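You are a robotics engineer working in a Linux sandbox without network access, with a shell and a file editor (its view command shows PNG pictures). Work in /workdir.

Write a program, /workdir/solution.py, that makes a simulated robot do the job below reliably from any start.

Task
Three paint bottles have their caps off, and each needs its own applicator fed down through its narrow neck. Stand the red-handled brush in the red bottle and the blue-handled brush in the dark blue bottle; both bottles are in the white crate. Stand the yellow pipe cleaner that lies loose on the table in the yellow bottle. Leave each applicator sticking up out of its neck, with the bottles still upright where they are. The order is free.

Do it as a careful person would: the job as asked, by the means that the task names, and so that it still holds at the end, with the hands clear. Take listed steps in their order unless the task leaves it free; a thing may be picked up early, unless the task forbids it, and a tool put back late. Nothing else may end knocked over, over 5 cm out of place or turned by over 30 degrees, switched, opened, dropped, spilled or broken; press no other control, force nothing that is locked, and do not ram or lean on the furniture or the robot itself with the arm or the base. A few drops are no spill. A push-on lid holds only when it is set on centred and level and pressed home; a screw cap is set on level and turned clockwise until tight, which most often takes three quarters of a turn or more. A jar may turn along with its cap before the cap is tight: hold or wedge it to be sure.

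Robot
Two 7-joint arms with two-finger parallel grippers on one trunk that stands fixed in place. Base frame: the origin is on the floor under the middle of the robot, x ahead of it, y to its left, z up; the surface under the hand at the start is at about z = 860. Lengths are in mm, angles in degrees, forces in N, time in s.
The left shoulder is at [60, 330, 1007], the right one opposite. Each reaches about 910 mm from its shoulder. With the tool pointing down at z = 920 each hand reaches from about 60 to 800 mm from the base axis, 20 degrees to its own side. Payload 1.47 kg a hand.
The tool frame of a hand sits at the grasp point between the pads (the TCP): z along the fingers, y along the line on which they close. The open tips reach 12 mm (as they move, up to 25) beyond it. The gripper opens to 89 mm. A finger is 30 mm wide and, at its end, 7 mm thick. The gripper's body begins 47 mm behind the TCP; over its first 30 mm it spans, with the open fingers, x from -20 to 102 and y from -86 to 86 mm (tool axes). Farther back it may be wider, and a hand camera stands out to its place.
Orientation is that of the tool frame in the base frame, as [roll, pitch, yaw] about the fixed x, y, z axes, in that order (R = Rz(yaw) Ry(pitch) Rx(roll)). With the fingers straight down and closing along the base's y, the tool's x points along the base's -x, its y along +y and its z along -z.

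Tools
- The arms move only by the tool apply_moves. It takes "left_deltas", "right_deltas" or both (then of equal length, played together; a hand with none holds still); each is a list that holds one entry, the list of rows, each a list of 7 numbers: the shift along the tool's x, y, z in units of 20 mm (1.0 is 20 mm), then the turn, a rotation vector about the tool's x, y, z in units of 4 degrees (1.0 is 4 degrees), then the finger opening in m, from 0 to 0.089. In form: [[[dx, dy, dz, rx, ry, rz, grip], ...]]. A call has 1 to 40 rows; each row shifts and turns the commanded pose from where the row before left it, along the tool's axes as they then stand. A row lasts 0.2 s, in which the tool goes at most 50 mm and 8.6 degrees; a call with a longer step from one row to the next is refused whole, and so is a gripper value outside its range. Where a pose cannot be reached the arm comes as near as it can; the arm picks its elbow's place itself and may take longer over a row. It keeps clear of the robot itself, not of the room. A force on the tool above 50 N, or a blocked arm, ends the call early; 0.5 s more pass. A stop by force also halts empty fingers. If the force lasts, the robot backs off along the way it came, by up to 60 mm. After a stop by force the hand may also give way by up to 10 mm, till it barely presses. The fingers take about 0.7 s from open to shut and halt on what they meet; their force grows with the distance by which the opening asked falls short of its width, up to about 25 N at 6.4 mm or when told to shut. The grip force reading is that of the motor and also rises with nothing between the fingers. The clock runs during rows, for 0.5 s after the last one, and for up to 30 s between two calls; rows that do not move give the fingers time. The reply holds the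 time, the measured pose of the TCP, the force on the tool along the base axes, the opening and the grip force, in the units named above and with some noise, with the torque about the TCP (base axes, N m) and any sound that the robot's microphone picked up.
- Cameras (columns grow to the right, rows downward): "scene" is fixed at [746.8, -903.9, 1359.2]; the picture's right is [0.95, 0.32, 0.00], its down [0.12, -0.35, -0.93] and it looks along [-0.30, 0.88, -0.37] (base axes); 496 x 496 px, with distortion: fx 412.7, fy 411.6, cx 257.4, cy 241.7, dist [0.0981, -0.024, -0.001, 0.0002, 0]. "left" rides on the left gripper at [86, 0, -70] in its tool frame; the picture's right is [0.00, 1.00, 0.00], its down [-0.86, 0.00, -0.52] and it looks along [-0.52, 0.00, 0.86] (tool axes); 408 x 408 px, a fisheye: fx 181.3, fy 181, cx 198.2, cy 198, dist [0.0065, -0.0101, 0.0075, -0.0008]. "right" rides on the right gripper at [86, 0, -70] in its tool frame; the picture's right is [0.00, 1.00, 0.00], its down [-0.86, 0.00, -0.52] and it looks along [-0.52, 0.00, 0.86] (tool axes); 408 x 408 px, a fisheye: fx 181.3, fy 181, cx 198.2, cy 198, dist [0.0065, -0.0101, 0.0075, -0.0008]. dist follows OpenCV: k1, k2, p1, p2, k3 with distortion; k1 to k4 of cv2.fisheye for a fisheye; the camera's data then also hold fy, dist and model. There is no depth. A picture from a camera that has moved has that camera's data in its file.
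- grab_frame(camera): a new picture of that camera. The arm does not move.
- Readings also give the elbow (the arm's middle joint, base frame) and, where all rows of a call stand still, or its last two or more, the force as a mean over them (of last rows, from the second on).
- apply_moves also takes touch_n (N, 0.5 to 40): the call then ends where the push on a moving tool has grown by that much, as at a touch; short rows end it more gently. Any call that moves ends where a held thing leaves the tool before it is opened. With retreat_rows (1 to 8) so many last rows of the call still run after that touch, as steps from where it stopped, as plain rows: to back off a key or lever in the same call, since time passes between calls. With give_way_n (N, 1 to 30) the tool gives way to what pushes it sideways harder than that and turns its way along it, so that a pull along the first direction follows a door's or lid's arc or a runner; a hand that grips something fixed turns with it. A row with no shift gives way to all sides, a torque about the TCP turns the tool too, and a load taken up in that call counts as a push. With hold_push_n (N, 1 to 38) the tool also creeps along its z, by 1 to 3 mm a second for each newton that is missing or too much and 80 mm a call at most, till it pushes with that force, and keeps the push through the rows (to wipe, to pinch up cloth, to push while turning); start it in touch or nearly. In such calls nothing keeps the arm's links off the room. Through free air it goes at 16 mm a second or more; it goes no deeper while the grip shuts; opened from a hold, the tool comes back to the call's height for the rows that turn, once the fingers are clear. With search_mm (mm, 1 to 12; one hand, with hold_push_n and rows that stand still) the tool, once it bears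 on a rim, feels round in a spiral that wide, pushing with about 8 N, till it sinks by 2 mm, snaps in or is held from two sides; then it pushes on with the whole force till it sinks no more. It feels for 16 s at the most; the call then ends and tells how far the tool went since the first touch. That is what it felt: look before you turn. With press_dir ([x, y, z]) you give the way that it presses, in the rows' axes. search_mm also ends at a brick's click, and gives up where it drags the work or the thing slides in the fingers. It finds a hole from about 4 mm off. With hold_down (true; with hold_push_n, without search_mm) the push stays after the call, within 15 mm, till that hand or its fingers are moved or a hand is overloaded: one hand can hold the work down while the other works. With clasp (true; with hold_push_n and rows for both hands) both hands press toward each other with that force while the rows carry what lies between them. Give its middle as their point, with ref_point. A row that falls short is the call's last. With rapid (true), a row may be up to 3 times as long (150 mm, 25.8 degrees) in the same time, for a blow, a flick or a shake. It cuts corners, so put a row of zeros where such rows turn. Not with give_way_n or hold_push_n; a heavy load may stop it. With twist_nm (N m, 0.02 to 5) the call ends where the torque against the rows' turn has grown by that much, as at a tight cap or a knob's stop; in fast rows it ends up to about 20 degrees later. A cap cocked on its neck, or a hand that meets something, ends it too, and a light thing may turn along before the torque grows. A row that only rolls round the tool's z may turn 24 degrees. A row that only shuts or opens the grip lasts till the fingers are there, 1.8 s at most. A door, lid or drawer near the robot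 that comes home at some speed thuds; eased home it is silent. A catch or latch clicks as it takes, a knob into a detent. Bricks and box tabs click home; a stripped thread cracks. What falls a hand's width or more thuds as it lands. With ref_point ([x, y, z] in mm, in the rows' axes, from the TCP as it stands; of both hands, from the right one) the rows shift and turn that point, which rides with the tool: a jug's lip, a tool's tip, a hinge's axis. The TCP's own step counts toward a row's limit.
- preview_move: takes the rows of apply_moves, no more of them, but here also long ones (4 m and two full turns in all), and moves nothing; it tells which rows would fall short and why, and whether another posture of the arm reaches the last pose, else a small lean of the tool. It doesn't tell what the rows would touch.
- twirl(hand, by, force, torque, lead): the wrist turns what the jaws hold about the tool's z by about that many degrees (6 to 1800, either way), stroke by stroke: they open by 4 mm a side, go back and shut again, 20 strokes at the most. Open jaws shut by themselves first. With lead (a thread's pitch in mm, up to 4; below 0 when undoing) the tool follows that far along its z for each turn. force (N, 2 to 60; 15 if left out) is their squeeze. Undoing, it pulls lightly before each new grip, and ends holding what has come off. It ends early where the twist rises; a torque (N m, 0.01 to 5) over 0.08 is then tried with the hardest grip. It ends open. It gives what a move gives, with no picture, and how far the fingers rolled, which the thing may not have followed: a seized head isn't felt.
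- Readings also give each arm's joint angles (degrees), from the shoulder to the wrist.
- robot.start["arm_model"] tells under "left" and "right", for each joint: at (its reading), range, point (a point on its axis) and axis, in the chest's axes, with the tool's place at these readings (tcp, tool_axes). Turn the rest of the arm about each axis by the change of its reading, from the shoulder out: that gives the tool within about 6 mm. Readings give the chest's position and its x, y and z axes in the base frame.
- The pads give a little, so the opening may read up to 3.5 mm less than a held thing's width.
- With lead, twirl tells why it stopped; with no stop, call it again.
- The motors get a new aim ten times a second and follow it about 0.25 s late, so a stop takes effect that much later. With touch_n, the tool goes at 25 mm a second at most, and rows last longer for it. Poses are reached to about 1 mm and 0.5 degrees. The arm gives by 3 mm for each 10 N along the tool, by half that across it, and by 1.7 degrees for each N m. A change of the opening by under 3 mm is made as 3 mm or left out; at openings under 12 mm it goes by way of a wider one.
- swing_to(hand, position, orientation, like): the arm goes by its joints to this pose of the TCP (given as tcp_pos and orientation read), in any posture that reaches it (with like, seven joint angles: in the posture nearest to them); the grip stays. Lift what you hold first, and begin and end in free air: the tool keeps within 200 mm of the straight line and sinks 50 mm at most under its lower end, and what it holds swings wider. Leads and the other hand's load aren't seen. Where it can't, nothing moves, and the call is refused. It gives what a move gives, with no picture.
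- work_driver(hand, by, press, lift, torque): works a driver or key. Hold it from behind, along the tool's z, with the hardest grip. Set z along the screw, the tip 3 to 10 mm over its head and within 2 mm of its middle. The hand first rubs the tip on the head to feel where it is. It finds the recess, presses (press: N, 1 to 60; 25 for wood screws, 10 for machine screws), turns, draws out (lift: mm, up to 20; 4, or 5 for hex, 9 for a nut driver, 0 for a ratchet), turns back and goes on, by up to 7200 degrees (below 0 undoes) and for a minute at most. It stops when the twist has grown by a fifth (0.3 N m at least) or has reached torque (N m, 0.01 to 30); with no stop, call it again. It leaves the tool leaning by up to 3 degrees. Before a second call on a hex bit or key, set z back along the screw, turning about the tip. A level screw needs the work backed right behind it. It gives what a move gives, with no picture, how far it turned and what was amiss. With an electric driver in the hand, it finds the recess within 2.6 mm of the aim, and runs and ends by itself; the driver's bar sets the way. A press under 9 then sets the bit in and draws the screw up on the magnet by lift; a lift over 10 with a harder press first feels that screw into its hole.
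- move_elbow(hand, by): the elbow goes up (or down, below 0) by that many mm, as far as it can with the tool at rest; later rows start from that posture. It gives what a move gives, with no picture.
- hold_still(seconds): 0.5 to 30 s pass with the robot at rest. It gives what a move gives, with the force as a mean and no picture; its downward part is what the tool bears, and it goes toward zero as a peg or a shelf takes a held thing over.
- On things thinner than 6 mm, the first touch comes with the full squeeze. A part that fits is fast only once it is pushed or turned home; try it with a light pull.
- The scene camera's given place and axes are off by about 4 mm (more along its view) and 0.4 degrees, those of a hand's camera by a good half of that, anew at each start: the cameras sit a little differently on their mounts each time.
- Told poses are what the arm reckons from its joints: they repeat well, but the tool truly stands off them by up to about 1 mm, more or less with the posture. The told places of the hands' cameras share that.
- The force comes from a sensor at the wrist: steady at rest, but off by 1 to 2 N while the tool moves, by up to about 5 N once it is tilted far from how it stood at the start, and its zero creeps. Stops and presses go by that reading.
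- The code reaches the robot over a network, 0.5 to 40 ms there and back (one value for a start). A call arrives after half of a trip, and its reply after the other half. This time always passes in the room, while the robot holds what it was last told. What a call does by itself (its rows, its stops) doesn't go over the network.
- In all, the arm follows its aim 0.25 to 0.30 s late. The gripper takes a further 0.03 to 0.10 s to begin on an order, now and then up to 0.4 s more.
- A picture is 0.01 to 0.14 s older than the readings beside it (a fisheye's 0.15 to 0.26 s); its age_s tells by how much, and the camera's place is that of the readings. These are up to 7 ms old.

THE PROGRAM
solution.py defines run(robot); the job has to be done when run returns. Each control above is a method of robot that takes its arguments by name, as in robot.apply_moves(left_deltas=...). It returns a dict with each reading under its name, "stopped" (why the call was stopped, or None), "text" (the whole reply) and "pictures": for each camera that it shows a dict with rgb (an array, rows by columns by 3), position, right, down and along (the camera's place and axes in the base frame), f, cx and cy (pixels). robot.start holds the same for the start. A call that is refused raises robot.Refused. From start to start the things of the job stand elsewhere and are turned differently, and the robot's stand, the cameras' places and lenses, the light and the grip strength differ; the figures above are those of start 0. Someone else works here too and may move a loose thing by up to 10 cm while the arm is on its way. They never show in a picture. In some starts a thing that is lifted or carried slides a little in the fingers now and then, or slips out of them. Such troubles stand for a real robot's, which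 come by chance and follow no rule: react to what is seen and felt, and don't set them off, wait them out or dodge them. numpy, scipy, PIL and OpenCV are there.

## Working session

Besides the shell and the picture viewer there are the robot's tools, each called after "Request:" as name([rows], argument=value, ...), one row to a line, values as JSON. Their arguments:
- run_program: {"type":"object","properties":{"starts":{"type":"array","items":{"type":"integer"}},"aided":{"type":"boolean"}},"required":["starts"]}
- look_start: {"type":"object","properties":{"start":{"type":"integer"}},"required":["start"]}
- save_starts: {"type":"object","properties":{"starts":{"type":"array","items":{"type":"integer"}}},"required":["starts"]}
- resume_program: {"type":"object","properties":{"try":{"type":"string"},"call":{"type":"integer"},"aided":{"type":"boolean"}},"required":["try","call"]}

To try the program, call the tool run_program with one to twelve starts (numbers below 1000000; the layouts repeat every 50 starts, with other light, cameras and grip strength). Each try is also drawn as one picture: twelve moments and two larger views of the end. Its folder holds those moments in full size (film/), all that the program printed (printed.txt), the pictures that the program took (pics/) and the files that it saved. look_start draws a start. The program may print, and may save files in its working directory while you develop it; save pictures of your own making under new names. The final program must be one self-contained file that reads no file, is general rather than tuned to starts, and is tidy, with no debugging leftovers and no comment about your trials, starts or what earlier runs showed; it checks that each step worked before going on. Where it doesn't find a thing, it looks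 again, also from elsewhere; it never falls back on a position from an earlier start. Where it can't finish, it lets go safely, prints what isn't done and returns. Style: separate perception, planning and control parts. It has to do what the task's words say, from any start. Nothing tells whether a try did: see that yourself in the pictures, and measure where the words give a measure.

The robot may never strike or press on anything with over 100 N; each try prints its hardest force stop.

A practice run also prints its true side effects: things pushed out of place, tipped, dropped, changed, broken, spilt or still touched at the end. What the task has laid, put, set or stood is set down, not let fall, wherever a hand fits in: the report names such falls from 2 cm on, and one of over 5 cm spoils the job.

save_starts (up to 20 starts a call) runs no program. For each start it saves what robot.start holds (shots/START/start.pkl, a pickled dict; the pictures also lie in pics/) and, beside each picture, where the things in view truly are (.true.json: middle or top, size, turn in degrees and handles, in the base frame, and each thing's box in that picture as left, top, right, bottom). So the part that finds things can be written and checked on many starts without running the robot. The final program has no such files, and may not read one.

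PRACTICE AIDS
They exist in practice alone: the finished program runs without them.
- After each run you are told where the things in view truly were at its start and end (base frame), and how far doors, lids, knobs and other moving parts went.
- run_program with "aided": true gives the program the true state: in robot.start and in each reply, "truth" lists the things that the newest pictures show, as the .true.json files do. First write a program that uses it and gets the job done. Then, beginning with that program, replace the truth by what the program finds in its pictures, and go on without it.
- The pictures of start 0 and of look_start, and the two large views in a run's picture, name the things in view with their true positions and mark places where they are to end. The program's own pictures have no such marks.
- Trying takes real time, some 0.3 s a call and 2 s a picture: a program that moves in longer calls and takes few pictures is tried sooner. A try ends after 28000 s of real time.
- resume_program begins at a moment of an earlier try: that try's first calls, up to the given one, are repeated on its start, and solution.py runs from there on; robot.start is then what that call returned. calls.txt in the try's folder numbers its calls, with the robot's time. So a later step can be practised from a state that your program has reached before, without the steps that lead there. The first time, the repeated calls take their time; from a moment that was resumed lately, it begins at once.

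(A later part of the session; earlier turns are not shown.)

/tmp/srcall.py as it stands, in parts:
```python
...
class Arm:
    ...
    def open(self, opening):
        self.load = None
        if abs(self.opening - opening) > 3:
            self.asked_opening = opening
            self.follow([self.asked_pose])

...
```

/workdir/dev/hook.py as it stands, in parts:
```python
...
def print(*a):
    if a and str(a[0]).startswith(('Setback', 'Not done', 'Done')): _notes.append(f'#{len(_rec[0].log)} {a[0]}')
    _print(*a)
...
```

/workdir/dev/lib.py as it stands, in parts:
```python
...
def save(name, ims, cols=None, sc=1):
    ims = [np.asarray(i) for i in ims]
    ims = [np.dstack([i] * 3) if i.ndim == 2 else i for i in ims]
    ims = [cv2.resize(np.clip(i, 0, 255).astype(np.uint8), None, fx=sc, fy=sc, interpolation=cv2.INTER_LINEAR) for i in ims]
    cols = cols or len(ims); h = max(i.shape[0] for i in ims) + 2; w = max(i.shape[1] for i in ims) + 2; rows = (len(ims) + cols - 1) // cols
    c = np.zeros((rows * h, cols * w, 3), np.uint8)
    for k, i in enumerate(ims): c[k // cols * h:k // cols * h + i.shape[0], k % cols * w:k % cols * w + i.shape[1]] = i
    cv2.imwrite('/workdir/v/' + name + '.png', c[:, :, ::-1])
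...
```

Request:
run_program(starts=[100,101,102,103,104,105,106,107,108,109,110,111])

```text
start 100: the program ran to its end; ended at 292 s after 176 calls; force stops 0; side effects: none; picture: runs/025_start100/film.png
truly, at the start (base frame, mm): art brush middle [194.0, 8.0, 865.0], turned -77.0 degrees; paint red top [800.0, -13.0, 871.0], turned 180.0 degrees; art brush middle [372.0, -96.0, 865.0], turned -5.0 degrees; paint blue top [848.0, 24.0, 871.0], turned 180.0 degrees; pipe cleaner middle [226.0, -272.0, 855.0], turned 90.0 degrees; paint yellow top [251.0, -184.0, 864.0], turned 172.0 degrees; paint bottle middle [251.0, -184.0, 933.0], turned 172.0 degrees; scribbled scrap middle [474.0, 109.0, 860.0], turned -152.0 degrees; paint bowl middle [543.0, -253.0, 918.0], turned 180.0 degrees; mixing pot middle [500.0, 245.0, 890.0], turned 180.0 degrees; paint bowl middle [543.0, -253.0, 910.0], turned 180.0 degrees; paint bowl middle [543.0, -253.0, 903.0], turned 180.0 degrees; paint bowl middle [543.0, -253.0, 895.0], turned 180.0 degrees; paint bowl middle [543.0, -253.0, 888.0], turned 180.0 degrees; left snap tab of the clear bead box middle [488.0, -413.0, 890.0], turned to -0.0 degrees (shut 0.0, open 60.0); paint pot middle [605.0, 212.0, 890.0], turned 180.0 degrees
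truly, at the end (base frame, mm): art brush middle [798.0, -14.0, 983.0], turned -1.0 degrees; paint red top [799.0, -13.0, 871.0], turned 180.0 degrees; art brush middle [847.0, 25.0, 983.0], turned 2.0 degrees; paint blue top [848.0, 24.0, 871.0], turned 180.0 degrees; pipe cleaner middle [251.0, -174.0, 992.0], turned 12.0 degrees; paint yellow top [251.0, -184.0, 864.0], turned 172.0 degrees; left snap tab of the clear bead box middle [488.0, -413.0, 890.0], turned to -0.0 degrees (shut 0.0, open 60.0); right snap tab of the clear bead box middle [492.0, -553.0, 890.0], turned to -0.0 degrees (shut 0.0, open 60.0); rubber stamp middle [490.0, 580.0, 899.0], turned -102.0 degrees; clear bead box lid middle [545.0, -481.0, 892.0], turned to -0.0 degrees (shut 0.0, open 100.0); wooden plaque middle [510.0, 460.0, 864.0], turned 180.0 degrees; wooden bead middle [525.0, -465.0, 869.0], turned 180.0 degrees; wooden bead middle [539.0, -516.0, 869.0], turned 180.0 degrees; clear bead box middle [544.0, -481.0, 875.0], turned -179.0 degrees; wooden bead middle [555.0, -459.0, 869.0], turned 180.0 degrees; wooden bead middle [548.0, -547.0, 869.0], turned 180.0 degrees
truly, parts that move: left snap tab of the clear bead box turns from 0 (shut) to 60 (open) degrees: -0 at the start, -0 to -0 on the way, -0 at the end; right snap tab of the clear bead box turns from 0 (shut) to 60 (open) degrees: -0 at the start, -0 to -0 on the way, -0 at the end; clear bead box lid turns from 0 (shut) to 100 (open) degrees: -0 at the start, -0 to -0 on the way, -0 at the end; craft glue pump slides from 0 (shut) to 13 (open) mm: -0 at the start, -0 to -0 on the way, -0 at the end
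Done: all three applicators stand in their bottles.

start 101: the program ran to its end; ended at 291 s after 168 calls; force stops 0; side effects: none; picture: runs/025_start101/film.png
truly, at the start (base frame, mm): art brush middle [284.0, -117.0, 865.0], turned -79.0 degrees; paint red top [800.0, -13.0, 871.0], turned 180.0 degrees; art brush middle [372.0, 10.0, 865.0], turned 74.0 degrees; paint blue top [848.0, 24.0, 871.0], turned 180.0 degrees; pipe cleaner middle [226.0, -272.0, 855.0], turned 90.0 degrees; paint yellow top [425.0, -259.0, 864.0], turned -66.0 degrees; paint bottle middle [425.0, -259.0, 933.0], turned -66.0 degrees; scribbled scrap middle [474.0, 109.0, 860.0], turned -152.0 degrees; paint bowl middle [543.0, -253.0, 918.0], turned 180.0 degrees; mixing pot middle [500.0, 245.0, 890.0], turned 180.0 degrees; paint bowl middle [543.0, -253.0, 910.0], turned 180.0 degrees; left snap tab of the clear bead box middle [488.0, -413.0, 890.0], turned to -0.0 degrees (shut 0.0, open 60.0); foil dish middle [624.0, 37.0, 872.0], turned 180.0 degrees; paint pot middle [605.0, 212.0, 890.0], turned 180.0 degrees; paint bowl middle [543.0, -253.0, 903.0], turned 180.0 degrees; small plastic cup middle [690.0, -74.0, 987.0], turned 180.0 degrees
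truly, at the end (base frame, mm): art brush middle [799.0, -15.0, 983.0], turned -11.0 degrees; paint red top [799.0, -13.0, 871.0], turned 180.0 degrees; art brush middle [847.0, 25.0, 983.0], turned -11.0 degrees; paint blue top [848.0, 24.0, 871.0], turned 180.0 degrees; pipe cleaner middle [431.0, -250.0, 994.0], turned -19.0 degrees; paint yellow top [425.0, -259.0, 864.0], turned -66.0 degrees; left snap tab of the clear bead box middle [488.0, -413.0, 890.0], turned to -0.0 degrees (shut 0.0, open 60.0); right snap tab of the clear bead box middle [492.0, -553.0, 890.0], turned to -0.0 degrees (shut 0.0, open 60.0); paint bottle middle [425.0, -259.0, 933.0], turned -66.0 degrees; rubber stamp middle [490.0, 580.0, 899.0], turned -102.0 degrees; clear bead box lid middle [545.0, -481.0, 892.0], turned to -0.0 degrees (shut 0.0, open 100.0); wooden plaque middle [510.0, 460.0, 864.0], turned 180.0 degrees; wooden bead middle [539.0, -516.0, 869.0], turned 180.0 degrees; clear bead box middle [544.0, -481.0, 875.0], turned -179.0 degrees; wooden bead middle [555.0, -459.0, 869.0], turned 180.0 degrees; wooden bead middle [548.0, -547.0, 869.0], turned 180.0 degrees
truly, parts that move: left snap tab of the clear bead box turns from 0 (shut) to 60 (open) degrees: -0 at the start, -0 to -0 on the way, -0 at the end; right snap tab of the clear bead box turns from 0 (shut) to 60 (open) degrees: -0 at the start, -0 to -0 on the way, -0 at the end; clear bead box lid turns from 0 (shut) to 100 (open) degrees: -0 at the start, -0 to -0 on the way, -0 at the end; craft glue pump slides from 0 (shut) to 13 (open) mm: -0 at the start, -0 to -0 on the way, -0 at the end
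Done: all three applicators stand in their bottles.

start 102: the program ran to its end; ended at 292 s after 170 calls; force stops 0; side effects: none; picture: runs/025_start102/film.png
truly, at the start (base frame, mm): art brush middle [369.0, 37.0, 865.0], turned 18.0 degrees; paint red top [800.0, 87.0, 871.0], turned 180.0 degrees; art brush middle [276.0, 136.0, 865.0], turned 173.0 degrees; paint blue top [848.0, 124.0, 871.0], turned 180.0 degrees; pipe cleaner middle [226.0, -172.0, 855.0], turned 90.0 degrees; paint yellow top [363.0, -183.0, 864.0], turned 62.0 degrees; paint bottle middle [363.0, -183.0, 933.0], turned 62.0 degrees; scribbled scrap middle [474.0, 209.0, 860.0], turned -152.0 degrees; paint bowl middle [543.0, -153.0, 918.0], turned 180.0 degrees; paint bowl middle [543.0, -153.0, 910.0], turned 180.0 degrees; mixing pot middle [500.0, 345.0, 890.0], turned 180.0 degrees; paint bowl middle [543.0, -153.0, 903.0], turned 180.0 degrees; paint bowl middle [543.0, -153.0, 895.0], turned 180.0 degrees; paint bowl middle [543.0, -153.0, 888.0], turned 180.0 degrees; left snap tab of the clear bead box middle [488.0, -313.0, 890.0], turned to -0.0 degrees (shut 0.0, open 60.0); foil dish middle [624.0, 137.0, 872.0], turned 180.0 degrees
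truly, at the end (base frame, mm): art brush middle [800.0, 86.0, 983.0], turned 104.0 degrees; paint red top [800.0, 87.0, 871.0], turned 180.0 degrees; art brush middle [847.0, 125.0, 983.0], turned -1.0 degrees; paint blue top [848.0, 124.0, 871.0], turned 180.0 degrees; pipe cleaner middle [363.0, -172.0, 990.0], turned 18.0 degrees; paint yellow top [363.0, -183.0, 864.0], turned 62.0 degrees; right snap tab of the clear bead box middle [492.0, -453.0, 890.0], turned to -0.0 degrees (shut 0.0, open 60.0); mixing pot middle [500.0, 345.0, 890.0], turned 180.0 degrees; left snap tab of the clear bead box middle [488.0, -313.0, 890.0], turned to -0.0 degrees (shut 0.0, open 60.0); clear bead box lid middle [545.0, -381.0, 892.0], turned to -0.0 degrees (shut 0.0, open 100.0); wooden plaque middle [510.0, 560.0, 864.0], turned 180.0 degrees; left snap tab of the frosted bead box middle [510.0, -643.0, 890.0], turned to -0.0 degrees (shut 0.0, open 60.0); paint bottle middle [363.0, -183.0, 933.0], turned 62.0 degrees; wooden stirrer middle [550.0, 490.0, 861.0], turned 176.0 degrees; clear bead box middle [544.0, -381.0, 875.0], turned -179.0 degrees; wooden bead middle [572.0, -481.0, 869.0], turned 180.0 degrees
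truly, parts that move: left snap tab of the clear bead box turns from 0 (shut) to 60 (open) degrees: -0 at the start, -0 to -0 on the way, -0 at the end; right snap tab of the clear bead box turns from 0 (shut) to 60 (open) degrees: -0 at the start, -0 to -0 on the way, -0 at the end; clear bead box lid turns from 0 (shut) to 100 (open) degrees: -0 at the start, -0 to -0 on the way, -0 at the end; left snap tab of the frosted bead box turns from 0 (shut) to 60 (open) degrees: -0 at the start, -0 to -0 on the way, -0 at the end; craft glue pump slides from 0 (shut) to 13 (open) mm: -0 at the start, -0 to -0 on the way, -0 at the end
Done: all three applicators stand in their bottles.

start 103: the program ran to its end; ended at 282 s after 167 calls; force stops 0; side effects: none; picture: runs/025_start103/film.png
truly, at the start (base frame, mm): art brush middle [186.0, -10.0, 865.0], turned 92.0 degrees; paint red top [800.0, 37.0, 871.0], turned 180.0 degrees; art brush middle [313.0, 118.0, 865.0], turned -136.0 degrees; paint blue top [848.0, 74.0, 871.0], turned 180.0 degrees; pipe cleaner middle [226.0, -222.0, 855.0], turned 90.0 degrees; paint yellow top [291.0, -91.0, 864.0], turned 162.0 degrees; paint bottle middle [291.0, -91.0, 933.0], turned 162.0 degrees; scribbled scrap middle [474.0, 159.0, 860.0], turned -152.0 degrees; paint bowl middle [543.0, -203.0, 918.0], turned 180.0 degrees; paint bowl middle [543.0, -203.0, 910.0], turned 180.0 degrees; paint bowl middle [543.0, -203.0, 903.0], turned 180.0 degrees; mixing pot middle [500.0, 295.0, 890.0], turned 180.0 degrees; paint bowl middle [543.0, -203.0, 895.0], turned 180.0 degrees; paint bowl middle [543.0, -203.0, 888.0], turned 180.0 degrees; left snap tab of the clear bead box middle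 [488.0, -363.0, 890.0], turned to -0.0 degrees (shut 0.0, open 60.0); foil dish middle [624.0, 87.0, 872.0], turned 180.0 degrees
truly, at the end (base frame, mm): art brush middle [798.0, 36.0, 983.0], turned -5.0 degrees; paint red top [800.0, 37.0, 871.0], turned 180.0 degrees; art brush middle [846.0, 75.0, 983.0], turned -10.0 degrees; paint blue top [848.0, 74.0, 871.0], turned 180.0 degrees; pipe cleaner middle [299.0, -84.0, 993.0], turned -35.0 degrees; paint yellow top [291.0, -91.0, 864.0], turned 162.0 degrees; paint bottle middle [291.0, -91.0, 933.0], turned 162.0 degrees; scribbled scrap middle [474.0, 159.0, 860.0], turned -152.0 degrees; paint bowl middle [543.0, -203.0, 918.0], turned 180.0 degrees; paint bowl middle [543.0, -203.0, 910.0], turned 180.0 degrees; paint bowl middle [543.0, -203.0, 903.0], turned 180.0 degrees; paint bowl middle [543.0, -203.0, 895.0], turned 180.0 degrees; paint bowl middle [543.0, -203.0, 888.0], turned 180.0 degrees; foil dish middle [624.0, 87.0, 872.0], turned 180.0 degrees; mixing pot middle [500.0, 295.0, 890.0], turned 180.0 degrees
truly, parts that move: left snap tab of the clear bead box turns from 0 (shut) to 60 (open) degrees: -0 at the start, -0 to -0 on the way, -0 at the end; right snap tab of the clear bead box turns from 0 (shut) to 60 (open) degrees: -0 at the start, -0 to -0 on the way, -0 at the end; clear bead box lid turns from 0 (shut) to 100 (open) degrees: -0 at the start, -0 to -0 on the way, -0 at the end; craft glue pump slides from 0 (shut) to 13 (open) mm: -0 at the start, -0 to -0 on the way, -0 at the end
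Setback: the right arm has no clear way to rest.
Setback: the right arm has no clear way to rest.
Setback: the right arm has no clear way to rest.
Done: all three applicators stand in their bottles.

start 104: the program ran to its end; ended at 298 s after 169 calls; force stops 0; side effects: none; picture: runs/025_start104/film.png
truly, at the start (base frame, mm): art brush middle [260.0, 33.0, 865.0], turned 139.0 degrees; paint red top [800.0, 87.0, 871.0], turned 180.0 degrees; art brush middle [289.0, 174.0, 865.0], turned -4.0 degrees; paint blue top [848.0, 124.0, 871.0], turned 180.0 degrees; pipe cleaner middle [226.0, -172.0, 855.0], turned 90.0 degrees; paint yellow top [463.0, 13.0, 864.0], turned 98.0 degrees; paint bottle middle [463.0, 13.0, 933.0], turned 98.0 degrees; paint bowl middle [543.0, -153.0, 918.0], turned 180.0 degrees; paint bowl middle [543.0, -153.0, 910.0], turned 180.0 degrees; paint bowl middle [543.0, -153.0, 903.0], turned 180.0 degrees; paint bowl middle [543.0, -153.0, 895.0], turned 180.0 degrees; paint bowl middle [543.0, -153.0, 888.0], turned 180.0 degrees; left snap tab of the clear bead box middle [488.0, -313.0, 890.0], turned to -0.0 degrees (shut 0.0, open 60.0); craft feather middle [667.0, -160.0, 931.0], turned 147.0 degrees; scribbled scrap middle [474.0, 209.0, 860.0], turned -152.0 degrees; craft feather middle [675.0, -159.0, 937.0], turned 151.0 degrees
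truly, at the end (base frame, mm): art brush middle [799.0, 87.0, 983.0], turned -9.0 degrees; paint red top [800.0, 87.0, 871.0], turned 180.0 degrees; art brush middle [847.0, 125.0, 983.0], turned 0.0 degrees; paint blue top [848.0, 124.0, 871.0], turned 180.0 degrees; pipe cleaner middle [471.0, 19.0, 990.0], turned -39.0 degrees; paint yellow top [463.0, 13.0, 864.0], turned 98.0 degrees; right snap tab of the clear bead box middle [492.0, -453.0, 890.0], turned to -0.0 degrees (shut 0.0, open 60.0); mixing pot middle [500.0, 345.0, 890.0], turned 180.0 degrees; left snap tab of the clear bead box middle [488.0, -313.0, 890.0], turned to -0.0 degrees (shut 0.0, open 60.0); clear bead box lid middle [545.0, -381.0, 892.0], turned to -0.0 degrees (shut 0.0, open 100.0); wooden plaque middle [510.0, 560.0, 864.0], turned 180.0 degrees; left snap tab of the frosted bead box middle [510.0, -643.0, 890.0], turned to -0.0 degrees (shut 0.0, open 60.0); clear bead box middle [544.0, -381.0, 875.0], turned -179.0 degrees; wooden stirrer middle [550.0, 490.0, 861.0], turned 176.0 degrees; wooden bead middle [572.0, -481.0, 869.0], turned 180.0 degrees; wooden bead middle [574.0, -437.0, 869.0], turned 180.0 degrees
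truly, parts that move: left snap tab of the clear bead box turns from 0 (shut) to 60 (open) degrees: -0 at the start, -0 to -0 on the way, -0 at the end; right snap tab of the clear bead box turns from 0 (shut) to 60 (open) degrees: -0 at the start, -0 to -0 on the way, -0 at the end; clear bead box lid turns from 0 (shut) to 100 (open) degrees: -0 at the start, -0 to -0 on the way, -0 at the end; left snap tab of the frosted bead box turns from 0 (shut) to 60 (open) degrees: -0 at the start, -0 to -0 on the way, -0 at the end; craft glue pump slides from 0 (shut) to 13 (open) mm: -0 at the start, -0 to -0 on the way, -0 at the end
Done: all three applicators stand in their bottles.

start 105: the program ran to its end; ended at 288 s after 168 calls; force stops 0; side effects: none; picture: runs/025_start105/film.png
truly, at the start (base frame, mm): art brush middle [422.0, -166.0, 865.0], turned -150.0 degrees; paint red top [850.0, -13.0, 871.0], turned 180.0 degrees; art brush middle [377.0, 83.0, 865.0], turned -57.0 degrees; paint blue top [898.0, 24.0, 871.0], turned 180.0 degrees; pipe cleaner middle [276.0, -272.0, 855.0], turned 90.0 degrees; paint yellow top [539.0, 0.0, 864.0], turned -142.0 degrees; paint bottle middle [539.0, 0.0, 933.0], turned -142.0 degrees; scribbled scrap middle [524.0, 109.0, 860.0], turned -152.0 degrees; mixing pot middle [550.0, 245.0, 890.0], turned 180.0 degrees; paint pot middle [655.0, 212.0, 890.0], turned 180.0 degrees; paint bowl middle [593.0, -253.0, 918.0], turned 180.0 degrees; paint bowl middle [593.0, -253.0, 910.0], turned 180.0 degrees; paint bowl middle [593.0, -253.0, 903.0], turned 180.0 degrees; foil dish middle [674.0, 37.0, 872.0], turned 180.0 degrees; paint bowl middle [593.0, -253.0, 895.0], turned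 180.0 degrees; paint bowl middle [593.0, -253.0, 888.0], turned 180.0 degrees
truly, at the end (base frame, mm): art brush middle [848.0, -14.0, 983.0], turned -6.0 degrees; paint red top [849.0, -13.0, 871.0], turned 180.0 degrees; art brush middle [897.0, 24.0, 983.0], turned 3.0 degrees; paint blue top [898.0, 24.0, 871.0], turned 180.0 degrees; pipe cleaner middle [533.0, 8.0, 992.0], turned 47.0 degrees; paint yellow top [539.0, 0.0, 864.0], turned -142.0 degrees; left snap tab of the clear bead box middle [538.0, -413.0, 890.0], turned to -0.0 degrees (shut 0.0, open 60.0); right snap tab of the clear bead box middle [542.0, -553.0, 890.0], turned to -0.0 degrees (shut 0.0, open 60.0); clear bead box lid middle [595.0, -481.0, 892.0], turned to -0.0 degrees (shut 0.0, open 100.0); wooden plaque middle [560.0, 460.0, 864.0], turned 180.0 degrees; wooden bead middle [575.0, -465.0, 869.0], turned 180.0 degrees; wooden bead middle [573.0, -375.0, 869.0], turned 180.0 degrees; wooden bead middle [589.0, -516.0, 869.0], turned 180.0 degrees; clear bead box middle [594.0, -481.0, 875.0], turned -179.0 degrees; wooden bead middle [605.0, -459.0, 869.0], turned 180.0 degrees; wooden bead middle [598.0, -547.0, 869.0], turned 180.0 degrees
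truly, parts that move: left snap tab of the clear bead box turns from 0 (shut) to 60 (open) degrees: -0 at the start, -0 to -0 on the way, -0 at the end; right snap tab of the clear bead box turns from 0 (shut) to 60 (open) degrees: -0 at the start, -0 to -0 on the way, -0 at the end; craft glue pump slides from 0 (shut) to 13 (open) mm: -0 at the start, -0 to -0 on the way, -0 at the end; clear bead box lid turns from 0 (shut) to 100 (open) degrees: -0 at the start, -0 to -0 on the way, -0 at the end
Done: all three applicators stand in their bottles.

start 106: the program ran to its end; ended at 302 s after 180 calls; force stops 0; side effects: none; picture: runs/025_start106/film.png
truly, at the start (base frame, mm): art brush middle [411.0, -49.0, 865.0], turned 108.0 degrees; paint red top [800.0, 37.0, 871.0], turned 180.0 degrees; art brush middle [330.0, 97.0, 865.0], turned 78.0 degrees; pipe cleaner middle [226.0, -222.0, 855.0], turned 90.0 degrees; paint yellow top [242.0, -73.0, 864.0], turned -151.0 degrees; mixing pot middle [500.0, 295.0, 890.0], turned 180.0 degrees; scribbled scrap middle [474.0, 159.0, 860.0], turned -152.0 degrees; paint bottle middle [242.0, -73.0, 933.0], turned -151.0 degrees; paint pot middle [605.0, 262.0, 890.0], turned 180.0 degrees; paint bowl middle [543.0, -203.0, 918.0], turned 180.0 degrees; paint bowl middle [543.0, -203.0, 910.0], turned 180.0 degrees; paint bowl middle [543.0, -203.0, 903.0], turned 180.0 degrees; foil dish middle [624.0, 87.0, 872.0], turned 180.0 degrees; paint bowl middle [543.0, -203.0, 895.0], turned 180.0 degrees; paint bowl middle [543.0, -203.0, 888.0], turned 180.0 degrees; left snap tab of the clear bead box middle [488.0, -363.0, 890.0], turned to -0.0 degrees (shut 0.0, open 60.0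)
truly, at the end (base frame, mm): art brush middle [798.0, 35.0, 983.0], turned -3.0 degrees; paint red top [800.0, 37.0, 871.0], turned 180.0 degrees; art brush middle [847.0, 71.0, 983.0], turned 18.0 degrees; pipe cleaner middle [252.0, -73.0, 992.0], turned -73.0 degrees; paint yellow top [242.0, -73.0, 864.0], turned -151.0 degrees; right snap tab of the clear bead box middle [492.0, -503.0, 890.0], turned to -0.0 degrees (shut 0.0, open 60.0); left snap tab of the clear bead box middle [488.0, -363.0, 890.0], turned to -0.0 degrees (shut 0.0, open 60.0); wooden bead middle [508.0, -443.0, 869.0], turned 180.0 degrees; clear bead box lid middle [545.0, -431.0, 892.0], turned to -0.0 degrees (shut 0.0, open 100.0); wooden bead middle [512.0, -487.0, 869.0], turned 180.0 degrees; wooden bead middle [510.0, -399.0, 869.0], turned 180.0 degrees; wooden plaque middle [510.0, 510.0, 864.0], turned 180.0 degrees; rubber stamp middle [490.0, 630.0, 899.0], turned -102.0 degrees; wooden bead middle [525.0, -415.0, 869.0], turned 180.0 degrees; wooden bead middle [539.0, -466.0, 869.0], turned 180.0 degrees; wooden bead middle [548.0, -497.0, 869.0], turned 180.0 degrees
truly, parts that move: left snap tab of the clear bead box turns from 0 (shut) to 60 (open) degrees: -0 at the start, -0 to -0 on the way, -0 at the end; right snap tab of the clear bead box turns from 0 (shut) to 60 (open) degrees: -0 at the start, -0 to -0 on the way, -0 at the end; craft glue pump slides from 0 (shut) to 13 (open) mm: -0 at the start, -0 to -0 on the way, -0 at the end; clear bead box lid turns from 0 (shut) to 100 (open) degrees: -0 at the start, -0 to -0 on the way, -0 at the end
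Setback: the blue bottle is not where it was seen.
Done: all three applicators stand in their bottles.

start 107: the program ran to its end; ended at 297 s after 170 calls; force stops 0; side effects: none; picture: runs/025_start107/film.png
truly, at the start (base frame, mm): art brush middle [328.0, -17.0, 865.0], turned -177.0 degrees; paint red top [800.0, 37.0, 871.0], turned 180.0 degrees; art brush middle [380.0, 37.0, 865.0], turned 6.0 degrees; pipe cleaner middle [226.0, -222.0, 855.0], turned 90.0 degrees; paint yellow top [226.0, -129.0, 864.0], turned -118.0 degrees; paint bottle middle [226.0, -129.0, 933.0], turned -118.0 degrees; scribbled scrap middle [474.0, 159.0, 860.0], turned -152.0 degrees; paint bowl middle [543.0, -203.0, 918.0], turned 180.0 degrees; paint bowl middle [543.0, -203.0, 910.0], turned 180.0 degrees; paint bowl middle [543.0, -203.0, 903.0], turned 180.0 degrees; paint bowl middle [543.0, -203.0, 895.0], turned 180.0 degrees; paint bowl middle [543.0, -203.0, 888.0], turned 180.0 degrees; mixing pot middle [500.0, 295.0, 890.0], turned 180.0 degrees; left snap tab of the clear bead box middle [488.0, -363.0, 890.0], turned to -0.0 degrees (shut 0.0, open 60.0); foil dish middle [624.0, 87.0, 872.0], turned 180.0 degrees; wooden bead middle [523.0, -325.0, 869.0], turned 180.0 degrees
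truly, at the end (base frame, mm): art brush middle [798.0, 38.0, 983.0], turned -7.0 degrees; paint red top [800.0, 37.0, 871.0], turned 180.0 degrees; art brush middle [847.0, 75.0, 983.0], turned 5.0 degrees; pipe cleaner middle [236.0, -127.0, 993.0], turned -74.0 degrees; paint yellow top [226.0, -129.0, 864.0], turned -118.0 degrees; right snap tab of the clear bead box middle [492.0, -503.0, 890.0], turned to -0.0 degrees (shut 0.0, open 60.0); left snap tab of the clear bead box middle [488.0, -363.0, 890.0], turned to -0.0 degrees (shut 0.0, open 60.0); wooden bead middle [508.0, -443.0, 869.0], turned 180.0 degrees; clear bead box lid middle [545.0, -431.0, 892.0], turned to -0.0 degrees (shut 0.0, open 100.0); wooden bead middle [512.0, -487.0, 869.0], turned 180.0 degrees; wooden bead middle [510.0, -532.0, 869.0], turned 180.0 degrees; wooden plaque middle [510.0, 510.0, 864.0], turned 180.0 degrees; wooden bead middle [510.0, -399.0, 869.0], turned 180.0 degrees; rubber stamp middle [490.0, 630.0, 899.0], turned -102.0 degrees; wooden bead middle [525.0, -415.0, 869.0], turned 180.0 degrees; wooden bead middle [539.0, -466.0, 869.0], turned 180.0 degrees
truly, parts that move: left snap tab of the clear bead box turns from 0 (shut) to 60 (open) degrees: -0 at the start, -0 to -0 on the way, -0 at the end; right snap tab of the clear bead box turns from 0 (shut) to 60 (open) degrees: -0 at the start, -0 to -0 on the way, -0 at the end; craft glue pump slides from 0 (shut) to 13 (open) mm: -0 at the start, -0 to -0 on the way, -0 at the end; clear bead box lid turns from 0 (shut) to 100 (open) degrees: -0 at the start, -0 to -0 on the way, -0 at the end
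Done: all three applicators stand in their bottles.

start 108: the program ran to its end; ended at 280 s after 166 calls; force stops 0; side effects: none; picture: runs/025_start108/film.png
truly, at the start (base frame, mm): art brush middle [387.0, 29.0, 865.0], turned 18.0 degrees; paint red top [800.0, 37.0, 871.0], turned 180.0 degrees; art brush middle [275.0, 129.0, 865.0], turned 1.0 degrees; paint blue top [848.0, 74.0, 871.0], turned 180.0 degrees; pipe cleaner middle [226.0, -222.0, 855.0], turned 90.0 degrees; paint yellow top [423.0, -155.0, 864.0], turned 10.0 degrees; paint bottle middle [423.0, -155.0, 933.0], turned 10.0 degrees; paint bowl middle [543.0, -203.0, 918.0], turned 180.0 degrees; paint bowl middle [543.0, -203.0, 910.0], turned 180.0 degrees; paint bowl middle [543.0, -203.0, 903.0], turned 180.0 degrees; paint bowl middle [543.0, -203.0, 895.0], turned 180.0 degrees; scribbled scrap middle [474.0, 159.0, 860.0], turned -152.0 degrees; paint bowl middle [543.0, -203.0, 888.0], turned 180.0 degrees; mixing pot middle [500.0, 295.0, 890.0], turned 180.0 degrees; left snap tab of the clear bead box middle [488.0, -363.0, 890.0], turned to -0.0 degrees (shut 0.0, open 60.0); craft feather middle [667.0, -210.0, 931.0], turned 147.0 degrees
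truly, at the end (base frame, mm): art brush middle [799.0, 38.0, 983.0], turned -4.0 degrees; paint red top [800.0, 37.0, 871.0], turned 180.0 degrees; art brush middle [847.0, 74.0, 983.0], turned 6.0 degrees; paint blue top [848.0, 74.0, 871.0], turned 180.0 degrees; pipe cleaner middle [431.0, -148.0, 994.0], turned -35.0 degrees; paint yellow top [423.0, -155.0, 864.0], turned 10.0 degrees; right snap tab of the clear bead box middle [492.0, -503.0, 890.0], turned to -0.0 degrees (shut 0.0, open 60.0); left snap tab of the clear bead box middle [488.0, -363.0, 890.0], turned to -0.0 degrees (shut 0.0, open 60.0); clear bead box lid middle [545.0, -431.0, 892.0], turned to -0.0 degrees (shut 0.0, open 100.0); wooden plaque middle [510.0, 510.0, 864.0], turned 180.0 degrees; rubber stamp middle [490.0, 630.0, 899.0], turned -102.0 degrees; wooden bead middle [548.0, -497.0, 869.0], turned 180.0 degrees; clear bead box middle [544.0, -431.0, 875.0], turned -179.0 degrees; mixing pot middle [500.0, 295.0, 890.0], turned 180.0 degrees; wooden bead middle [555.0, -409.0, 869.0], turned 180.0 degrees; wooden stirrer middle [550.0, 440.0, 861.0], turned 176.0 degrees
truly, parts that move: left snap tab of the clear bead box turns from 0 (shut) to 60 (open) degrees: -0 at the start, -0 to -0 on the way, -0 at the end; right snap tab of the clear bead box turns from 0 (shut) to 60 (open) degrees: -0 at the start, -0 to -0 on the way, -0 at the end; craft glue pump slides from 0 (shut) to 13 (open) mm: -0 at the start, -0 to -0 on the way, -0 at the end; clear bead box lid turns from 0 (shut) to 100 (open) degrees: -0 at the start, -0 to -0 on the way, -0 at the end; left snap tab of the frosted bead box turns from 0 (shut) to 60 (open) degrees: -0 at the start, -0 to -0 on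 the way, -0 at the end
Done: all three applicators stand in their bottles.

start 109: the program ran to its end; ended at 324 s after 191 calls; force stops 0; side effects: none; picture: runs/025_start109/film.png
truly, at the start (base frame, mm): art brush middle [284.0, 33.0, 865.0], turned 9.0 degrees; paint red top [800.0, 37.0, 871.0], turned 180.0 degrees; art brush middle [358.0, -29.0, 865.0], turned -3.0 degrees; paint blue top [848.0, 74.0, 871.0], turned 180.0 degrees; pipe cleaner middle [226.0, -222.0, 855.0], turned 90.0 degrees; paint yellow top [417.0, -168.0, 864.0], turned -90.0 degrees; scribbled scrap middle [474.0, 159.0, 860.0], turned -152.0 degrees; paint bottle middle [417.0, -168.0, 933.0], turned -90.0 degrees; mixing pot middle [500.0, 295.0, 890.0], turned 180.0 degrees; foil dish middle [624.0, 87.0, 872.0], turned 180.0 degrees; paint bowl middle [543.0, -203.0, 918.0], turned 180.0 degrees; paint pot middle [605.0, 262.0, 890.0], turned 180.0 degrees; paint bowl middle [543.0, -203.0, 910.0], turned 180.0 degrees; paint bowl middle [543.0, -203.0, 903.0], turned 180.0 degrees; paint bowl middle [543.0, -203.0, 895.0], turned 180.0 degrees; paint bowl middle [543.0, -203.0, 888.0], turned 180.0 degrees
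truly, at the end (base frame, mm): art brush middle [799.0, 35.0, 983.0], turned -11.0 degrees; paint red top [800.0, 37.0, 871.0], turned 180.0 degrees; art brush middle [847.0, 75.0, 983.0], turned -7.0 degrees; paint blue top [848.0, 74.0, 871.0], turned 180.0 degrees; pipe cleaner middle [427.0, -166.0, 991.0], turned -61.0 degrees; paint yellow top [417.0, -168.0, 864.0], turned -90.0 degrees; right snap tab of the clear bead box middle [492.0, -503.0, 890.0], turned to -0.0 degrees (shut 0.0, open 60.0); left snap tab of the clear bead box middle [488.0, -363.0, 890.0], turned to -0.0 degrees (shut 0.0, open 60.0); clear bead box lid middle [545.0, -431.0, 892.0], turned to -0.0 degrees (shut 0.0, open 100.0); wooden plaque middle [510.0, 510.0, 864.0], turned 180.0 degrees; mixing pot middle [500.0, 295.0, 890.0], turned 180.0 degrees; clear bead box middle [544.0, -431.0, 875.0], turned -179.0 degrees; wooden stirrer middle [550.0, 440.0, 861.0], turned 176.0 degrees; wooden bead middle [555.0, -409.0, 869.0], turned 180.0 degrees; wooden bead middle [570.0, -443.0, 869.0], turned 180.0 degrees; wooden bead middle [574.0, -487.0, 869.0], turned 180.0 degrees
truly, parts that move: left snap tab of the clear bead box turns from 0 (shut) to 60 (open) degrees: -0 at the start, -0 to -0 on the way, -0 at the end; right snap tab of the clear bead box turns from 0 (shut) to 60 (open) degrees: -0 at the start, -0 to -0 on the way, -0 at the end; craft glue pump slides from 0 (shut) to 13 (open) mm: -0 at the start, -0 to -0 on the way, -0 at the end; clear bead box lid turns from 0 (shut) to 100 (open) degrees: -0 at the start, -0 to -0 on the way, -0 at the end
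Done: all three applicators stand in their bottles.

start 110: the program ran to its end; ended at 280 s after 166 calls; force stops 0; side effects: none; picture: runs/025_start110/film.png
truly, at the start (base frame, mm): art brush middle [374.0, -48.0, 865.0], turned 10.0 degrees; paint red top [800.0, 37.0, 871.0], turned 180.0 degrees; art brush middle [330.0, 121.0, 865.0], turned -133.0 degrees; paint blue top [848.0, 74.0, 871.0], turned 180.0 degrees; pipe cleaner middle [226.0, -222.0, 855.0], turned 90.0 degrees; paint yellow top [194.0, -27.0, 864.0], turned 83.0 degrees; scribbled scrap middle [474.0, 159.0, 860.0], turned -152.0 degrees; paint bottle middle [194.0, -27.0, 933.0], turned 83.0 degrees; paint bowl middle [543.0, -203.0, 918.0], turned 180.0 degrees; mixing pot middle [500.0, 295.0, 890.0], turned 180.0 degrees; paint bowl middle [543.0, -203.0, 910.0], turned 180.0 degrees; paint bowl middle [543.0, -203.0, 903.0], turned 180.0 degrees; paint bowl middle [543.0, -203.0, 895.0], turned 180.0 degrees; paint bowl middle [543.0, -203.0, 888.0], turned 180.0 degrees; left snap tab of the clear bead box middle [488.0, -363.0, 890.0], turned to -0.0 degrees (shut 0.0, open 60.0); paint pot middle [605.0, 262.0, 890.0], turned 180.0 degrees
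truly, at the end (base frame, mm): art brush middle [798.0, 36.0, 983.0], turned -4.0 degrees; paint red top [800.0, 37.0, 871.0], turned 180.0 degrees; art brush middle [847.0, 73.0, 983.0], turned -1.0 degrees; paint blue top [848.0, 74.0, 871.0], turned 180.0 degrees; pipe cleaner middle [203.0, -21.0, 993.0], turned -46.0 degrees; paint yellow top [194.0, -27.0, 864.0], turned 83.0 degrees; right snap tab of the clear bead box middle [492.0, -503.0, 890.0], turned to -0.0 degrees (shut 0.0, open 60.0); left snap tab of the clear bead box middle [488.0, -363.0, 890.0], turned to -0.0 degrees (shut 0.0, open 60.0); clear bead box lid middle [545.0, -431.0, 892.0], turned to -0.0 degrees (shut 0.0, open 100.0); wooden plaque middle [510.0, 510.0, 864.0], turned 180.0 degrees; rubber stamp middle [490.0, 630.0, 899.0], turned -102.0 degrees; wooden bead middle [548.0, -497.0, 869.0], turned 180.0 degrees; glue stick cap middle [490.0, 730.0, 943.0], turned -90.0 degrees; clear bead box middle [544.0, -431.0, 875.0], turned -179.0 degrees; mixing pot middle [500.0, 295.0, 890.0], turned 180.0 degrees; wooden bead middle [555.0, -409.0, 869.0], turned 180.0 degrees
truly, parts that move: left snap tab of the clear bead box turns from 0 (shut) to 60 (open) degrees: -0 at the start, -0 to -0 on the way, -0 at the end; right snap tab of the clear bead box turns from 0 (shut) to 60 (open) degrees: -0 at the start, -0 to -0 on the way, -0 at the end; clear bead box lid turns from 0 (shut) to 100 (open) degrees: -0 at the start, -0 to -0 on the way, -0 at the end; craft glue pump slides from 0 (shut) to 13 (open) mm: -0 at the start, -0 to -0 on the way, -0 at the end; left snap tab of the frosted bead box turns from 0 (shut) to 60 (open) degrees: -0 at the start, -0 to -0 on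 the way, -0 at the end
Done: all three applicators stand in their bottles.

start 111: the program ran to its end; ended at 337 s after 197 calls; force stops 0; side effects: none; picture: runs/025_start111/film.png
truly, at the start (base frame, mm): art brush middle [364.0, 64.0, 865.0], turned 150.0 degrees; paint red top [800.0, 87.0, 871.0], turned 180.0 degrees; art brush middle [309.0, 185.0, 865.0], turned -14.0 degrees; paint blue top [848.0, 124.0, 871.0], turned 180.0 degrees; pipe cleaner middle [226.0, -172.0, 855.0], turned 90.0 degrees; paint yellow top [324.0, -115.0, 864.0], turned -40.0 degrees; paint bottle middle [324.0, -115.0, 933.0], turned -40.0 degrees; scribbled scrap middle [474.0, 209.0, 860.0], turned -152.0 degrees; paint bowl middle [543.0, -153.0, 918.0], turned 180.0 degrees; paint bowl middle [543.0, -153.0, 910.0], turned 180.0 degrees; paint bowl middle [543.0, -153.0, 903.0], turned 180.0 degrees; paint bowl middle [543.0, -153.0, 895.0], turned 180.0 degrees; paint bowl middle [543.0, -153.0, 888.0], turned 180.0 degrees; left snap tab of the clear bead box middle [488.0, -313.0, 890.0], turned to -0.0 degrees (shut 0.0, open 60.0); mixing pot middle [500.0, 345.0, 890.0], turned 180.0 degrees; foil dish middle [624.0, 137.0, 872.0], turned 180.0 degrees
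truly, at the end (base frame, mm): art brush middle [800.0, 85.0, 983.0], turned 66.0 degrees; paint red top [800.0, 87.0, 871.0], turned 180.0 degrees; art brush middle [847.0, 124.0, 983.0], turned -2.0 degrees; paint blue top [848.0, 124.0, 871.0], turned 180.0 degrees; pipe cleaner middle [331.0, -107.0, 992.0], turned -31.0 degrees; paint yellow top [324.0, -115.0, 864.0], turned -40.0 degrees; right snap tab of the clear bead box middle [492.0, -453.0, 890.0], turned to -0.0 degrees (shut 0.0, open 60.0); mixing pot middle [500.0, 345.0, 890.0], turned 180.0 degrees; left snap tab of the clear bead box middle [488.0, -313.0, 890.0], turned to -0.0 degrees (shut 0.0, open 60.0); clear bead box lid middle [545.0, -381.0, 892.0], turned to -0.0 degrees (shut 0.0, open 100.0); wooden plaque middle [510.0, 560.0, 864.0], turned 180.0 degrees; wooden bead middle [548.0, -447.0, 869.0], turned 180.0 degrees; left snap tab of the frosted bead box middle [510.0, -643.0, 890.0], turned to -0.0 degrees (shut 0.0, open 60.0); wooden stirrer middle [550.0, 490.0, 861.0], turned 176.0 degrees; clear bead box middle [544.0, -381.0, 875.0], turned -179.0 degrees; wooden bead middle [572.0, -481.0, 869.0], turned 180.0 degrees
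truly, parts that move: left snap tab of the clear bead box turns from 0 (shut) to 60 (open) degrees: -0 at the start, -0 to -0 on the way, -0 at the end; right snap tab of the clear bead box turns from 0 (shut) to 60 (open) degrees: -0 at the start, -0 to -0 on the way, -0 at the end; clear bead box lid turns from 0 (shut) to 100 (open) degrees: -0 at the start, -0 to -0 on the way, -0 at the end; left snap tab of the frosted bead box turns from 0 (shut) to 60 (open) degrees: -0 at the start, -0 to -0 on the way, -0 at the end; craft glue pump slides from 0 (shut) to 13 (open) mm: -0 at the start, -0 to -0 on the way, -0 at the end
Done: all three applicators stand in their bottles.
```

```bash
cd /workdir; tail -5 runs/025_start103/calls.txt; python3 - <<'EOF'
from PIL import Image
import glob
W=Image.new('RGB',(400*4,400*3))
for i,s in enumerate(range(100,112)):
    f=sorted(glob.glob(f'/workdir/runs/025_start{s}/film/*.png'))[-1]
    W.paste(Image.open(f).convert('RGB').crop((120,0,520,400)),((i%4)*400,(i//4)*400))
W.save('/tmp/ends.png')
EOF
cat > solution.py <<'EOF'
import pickle
def run(robot):
    pickle.dump(robot.start, open('start.pkl','wb'))
    print(robot.start['text'])
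EOF
```

```text
162 272.2 s grab_frame
163 278.9 s apply_moves
164 280.0 s apply_moves
165 281.7 s apply_moves
166 281.7 s grab_frame
```

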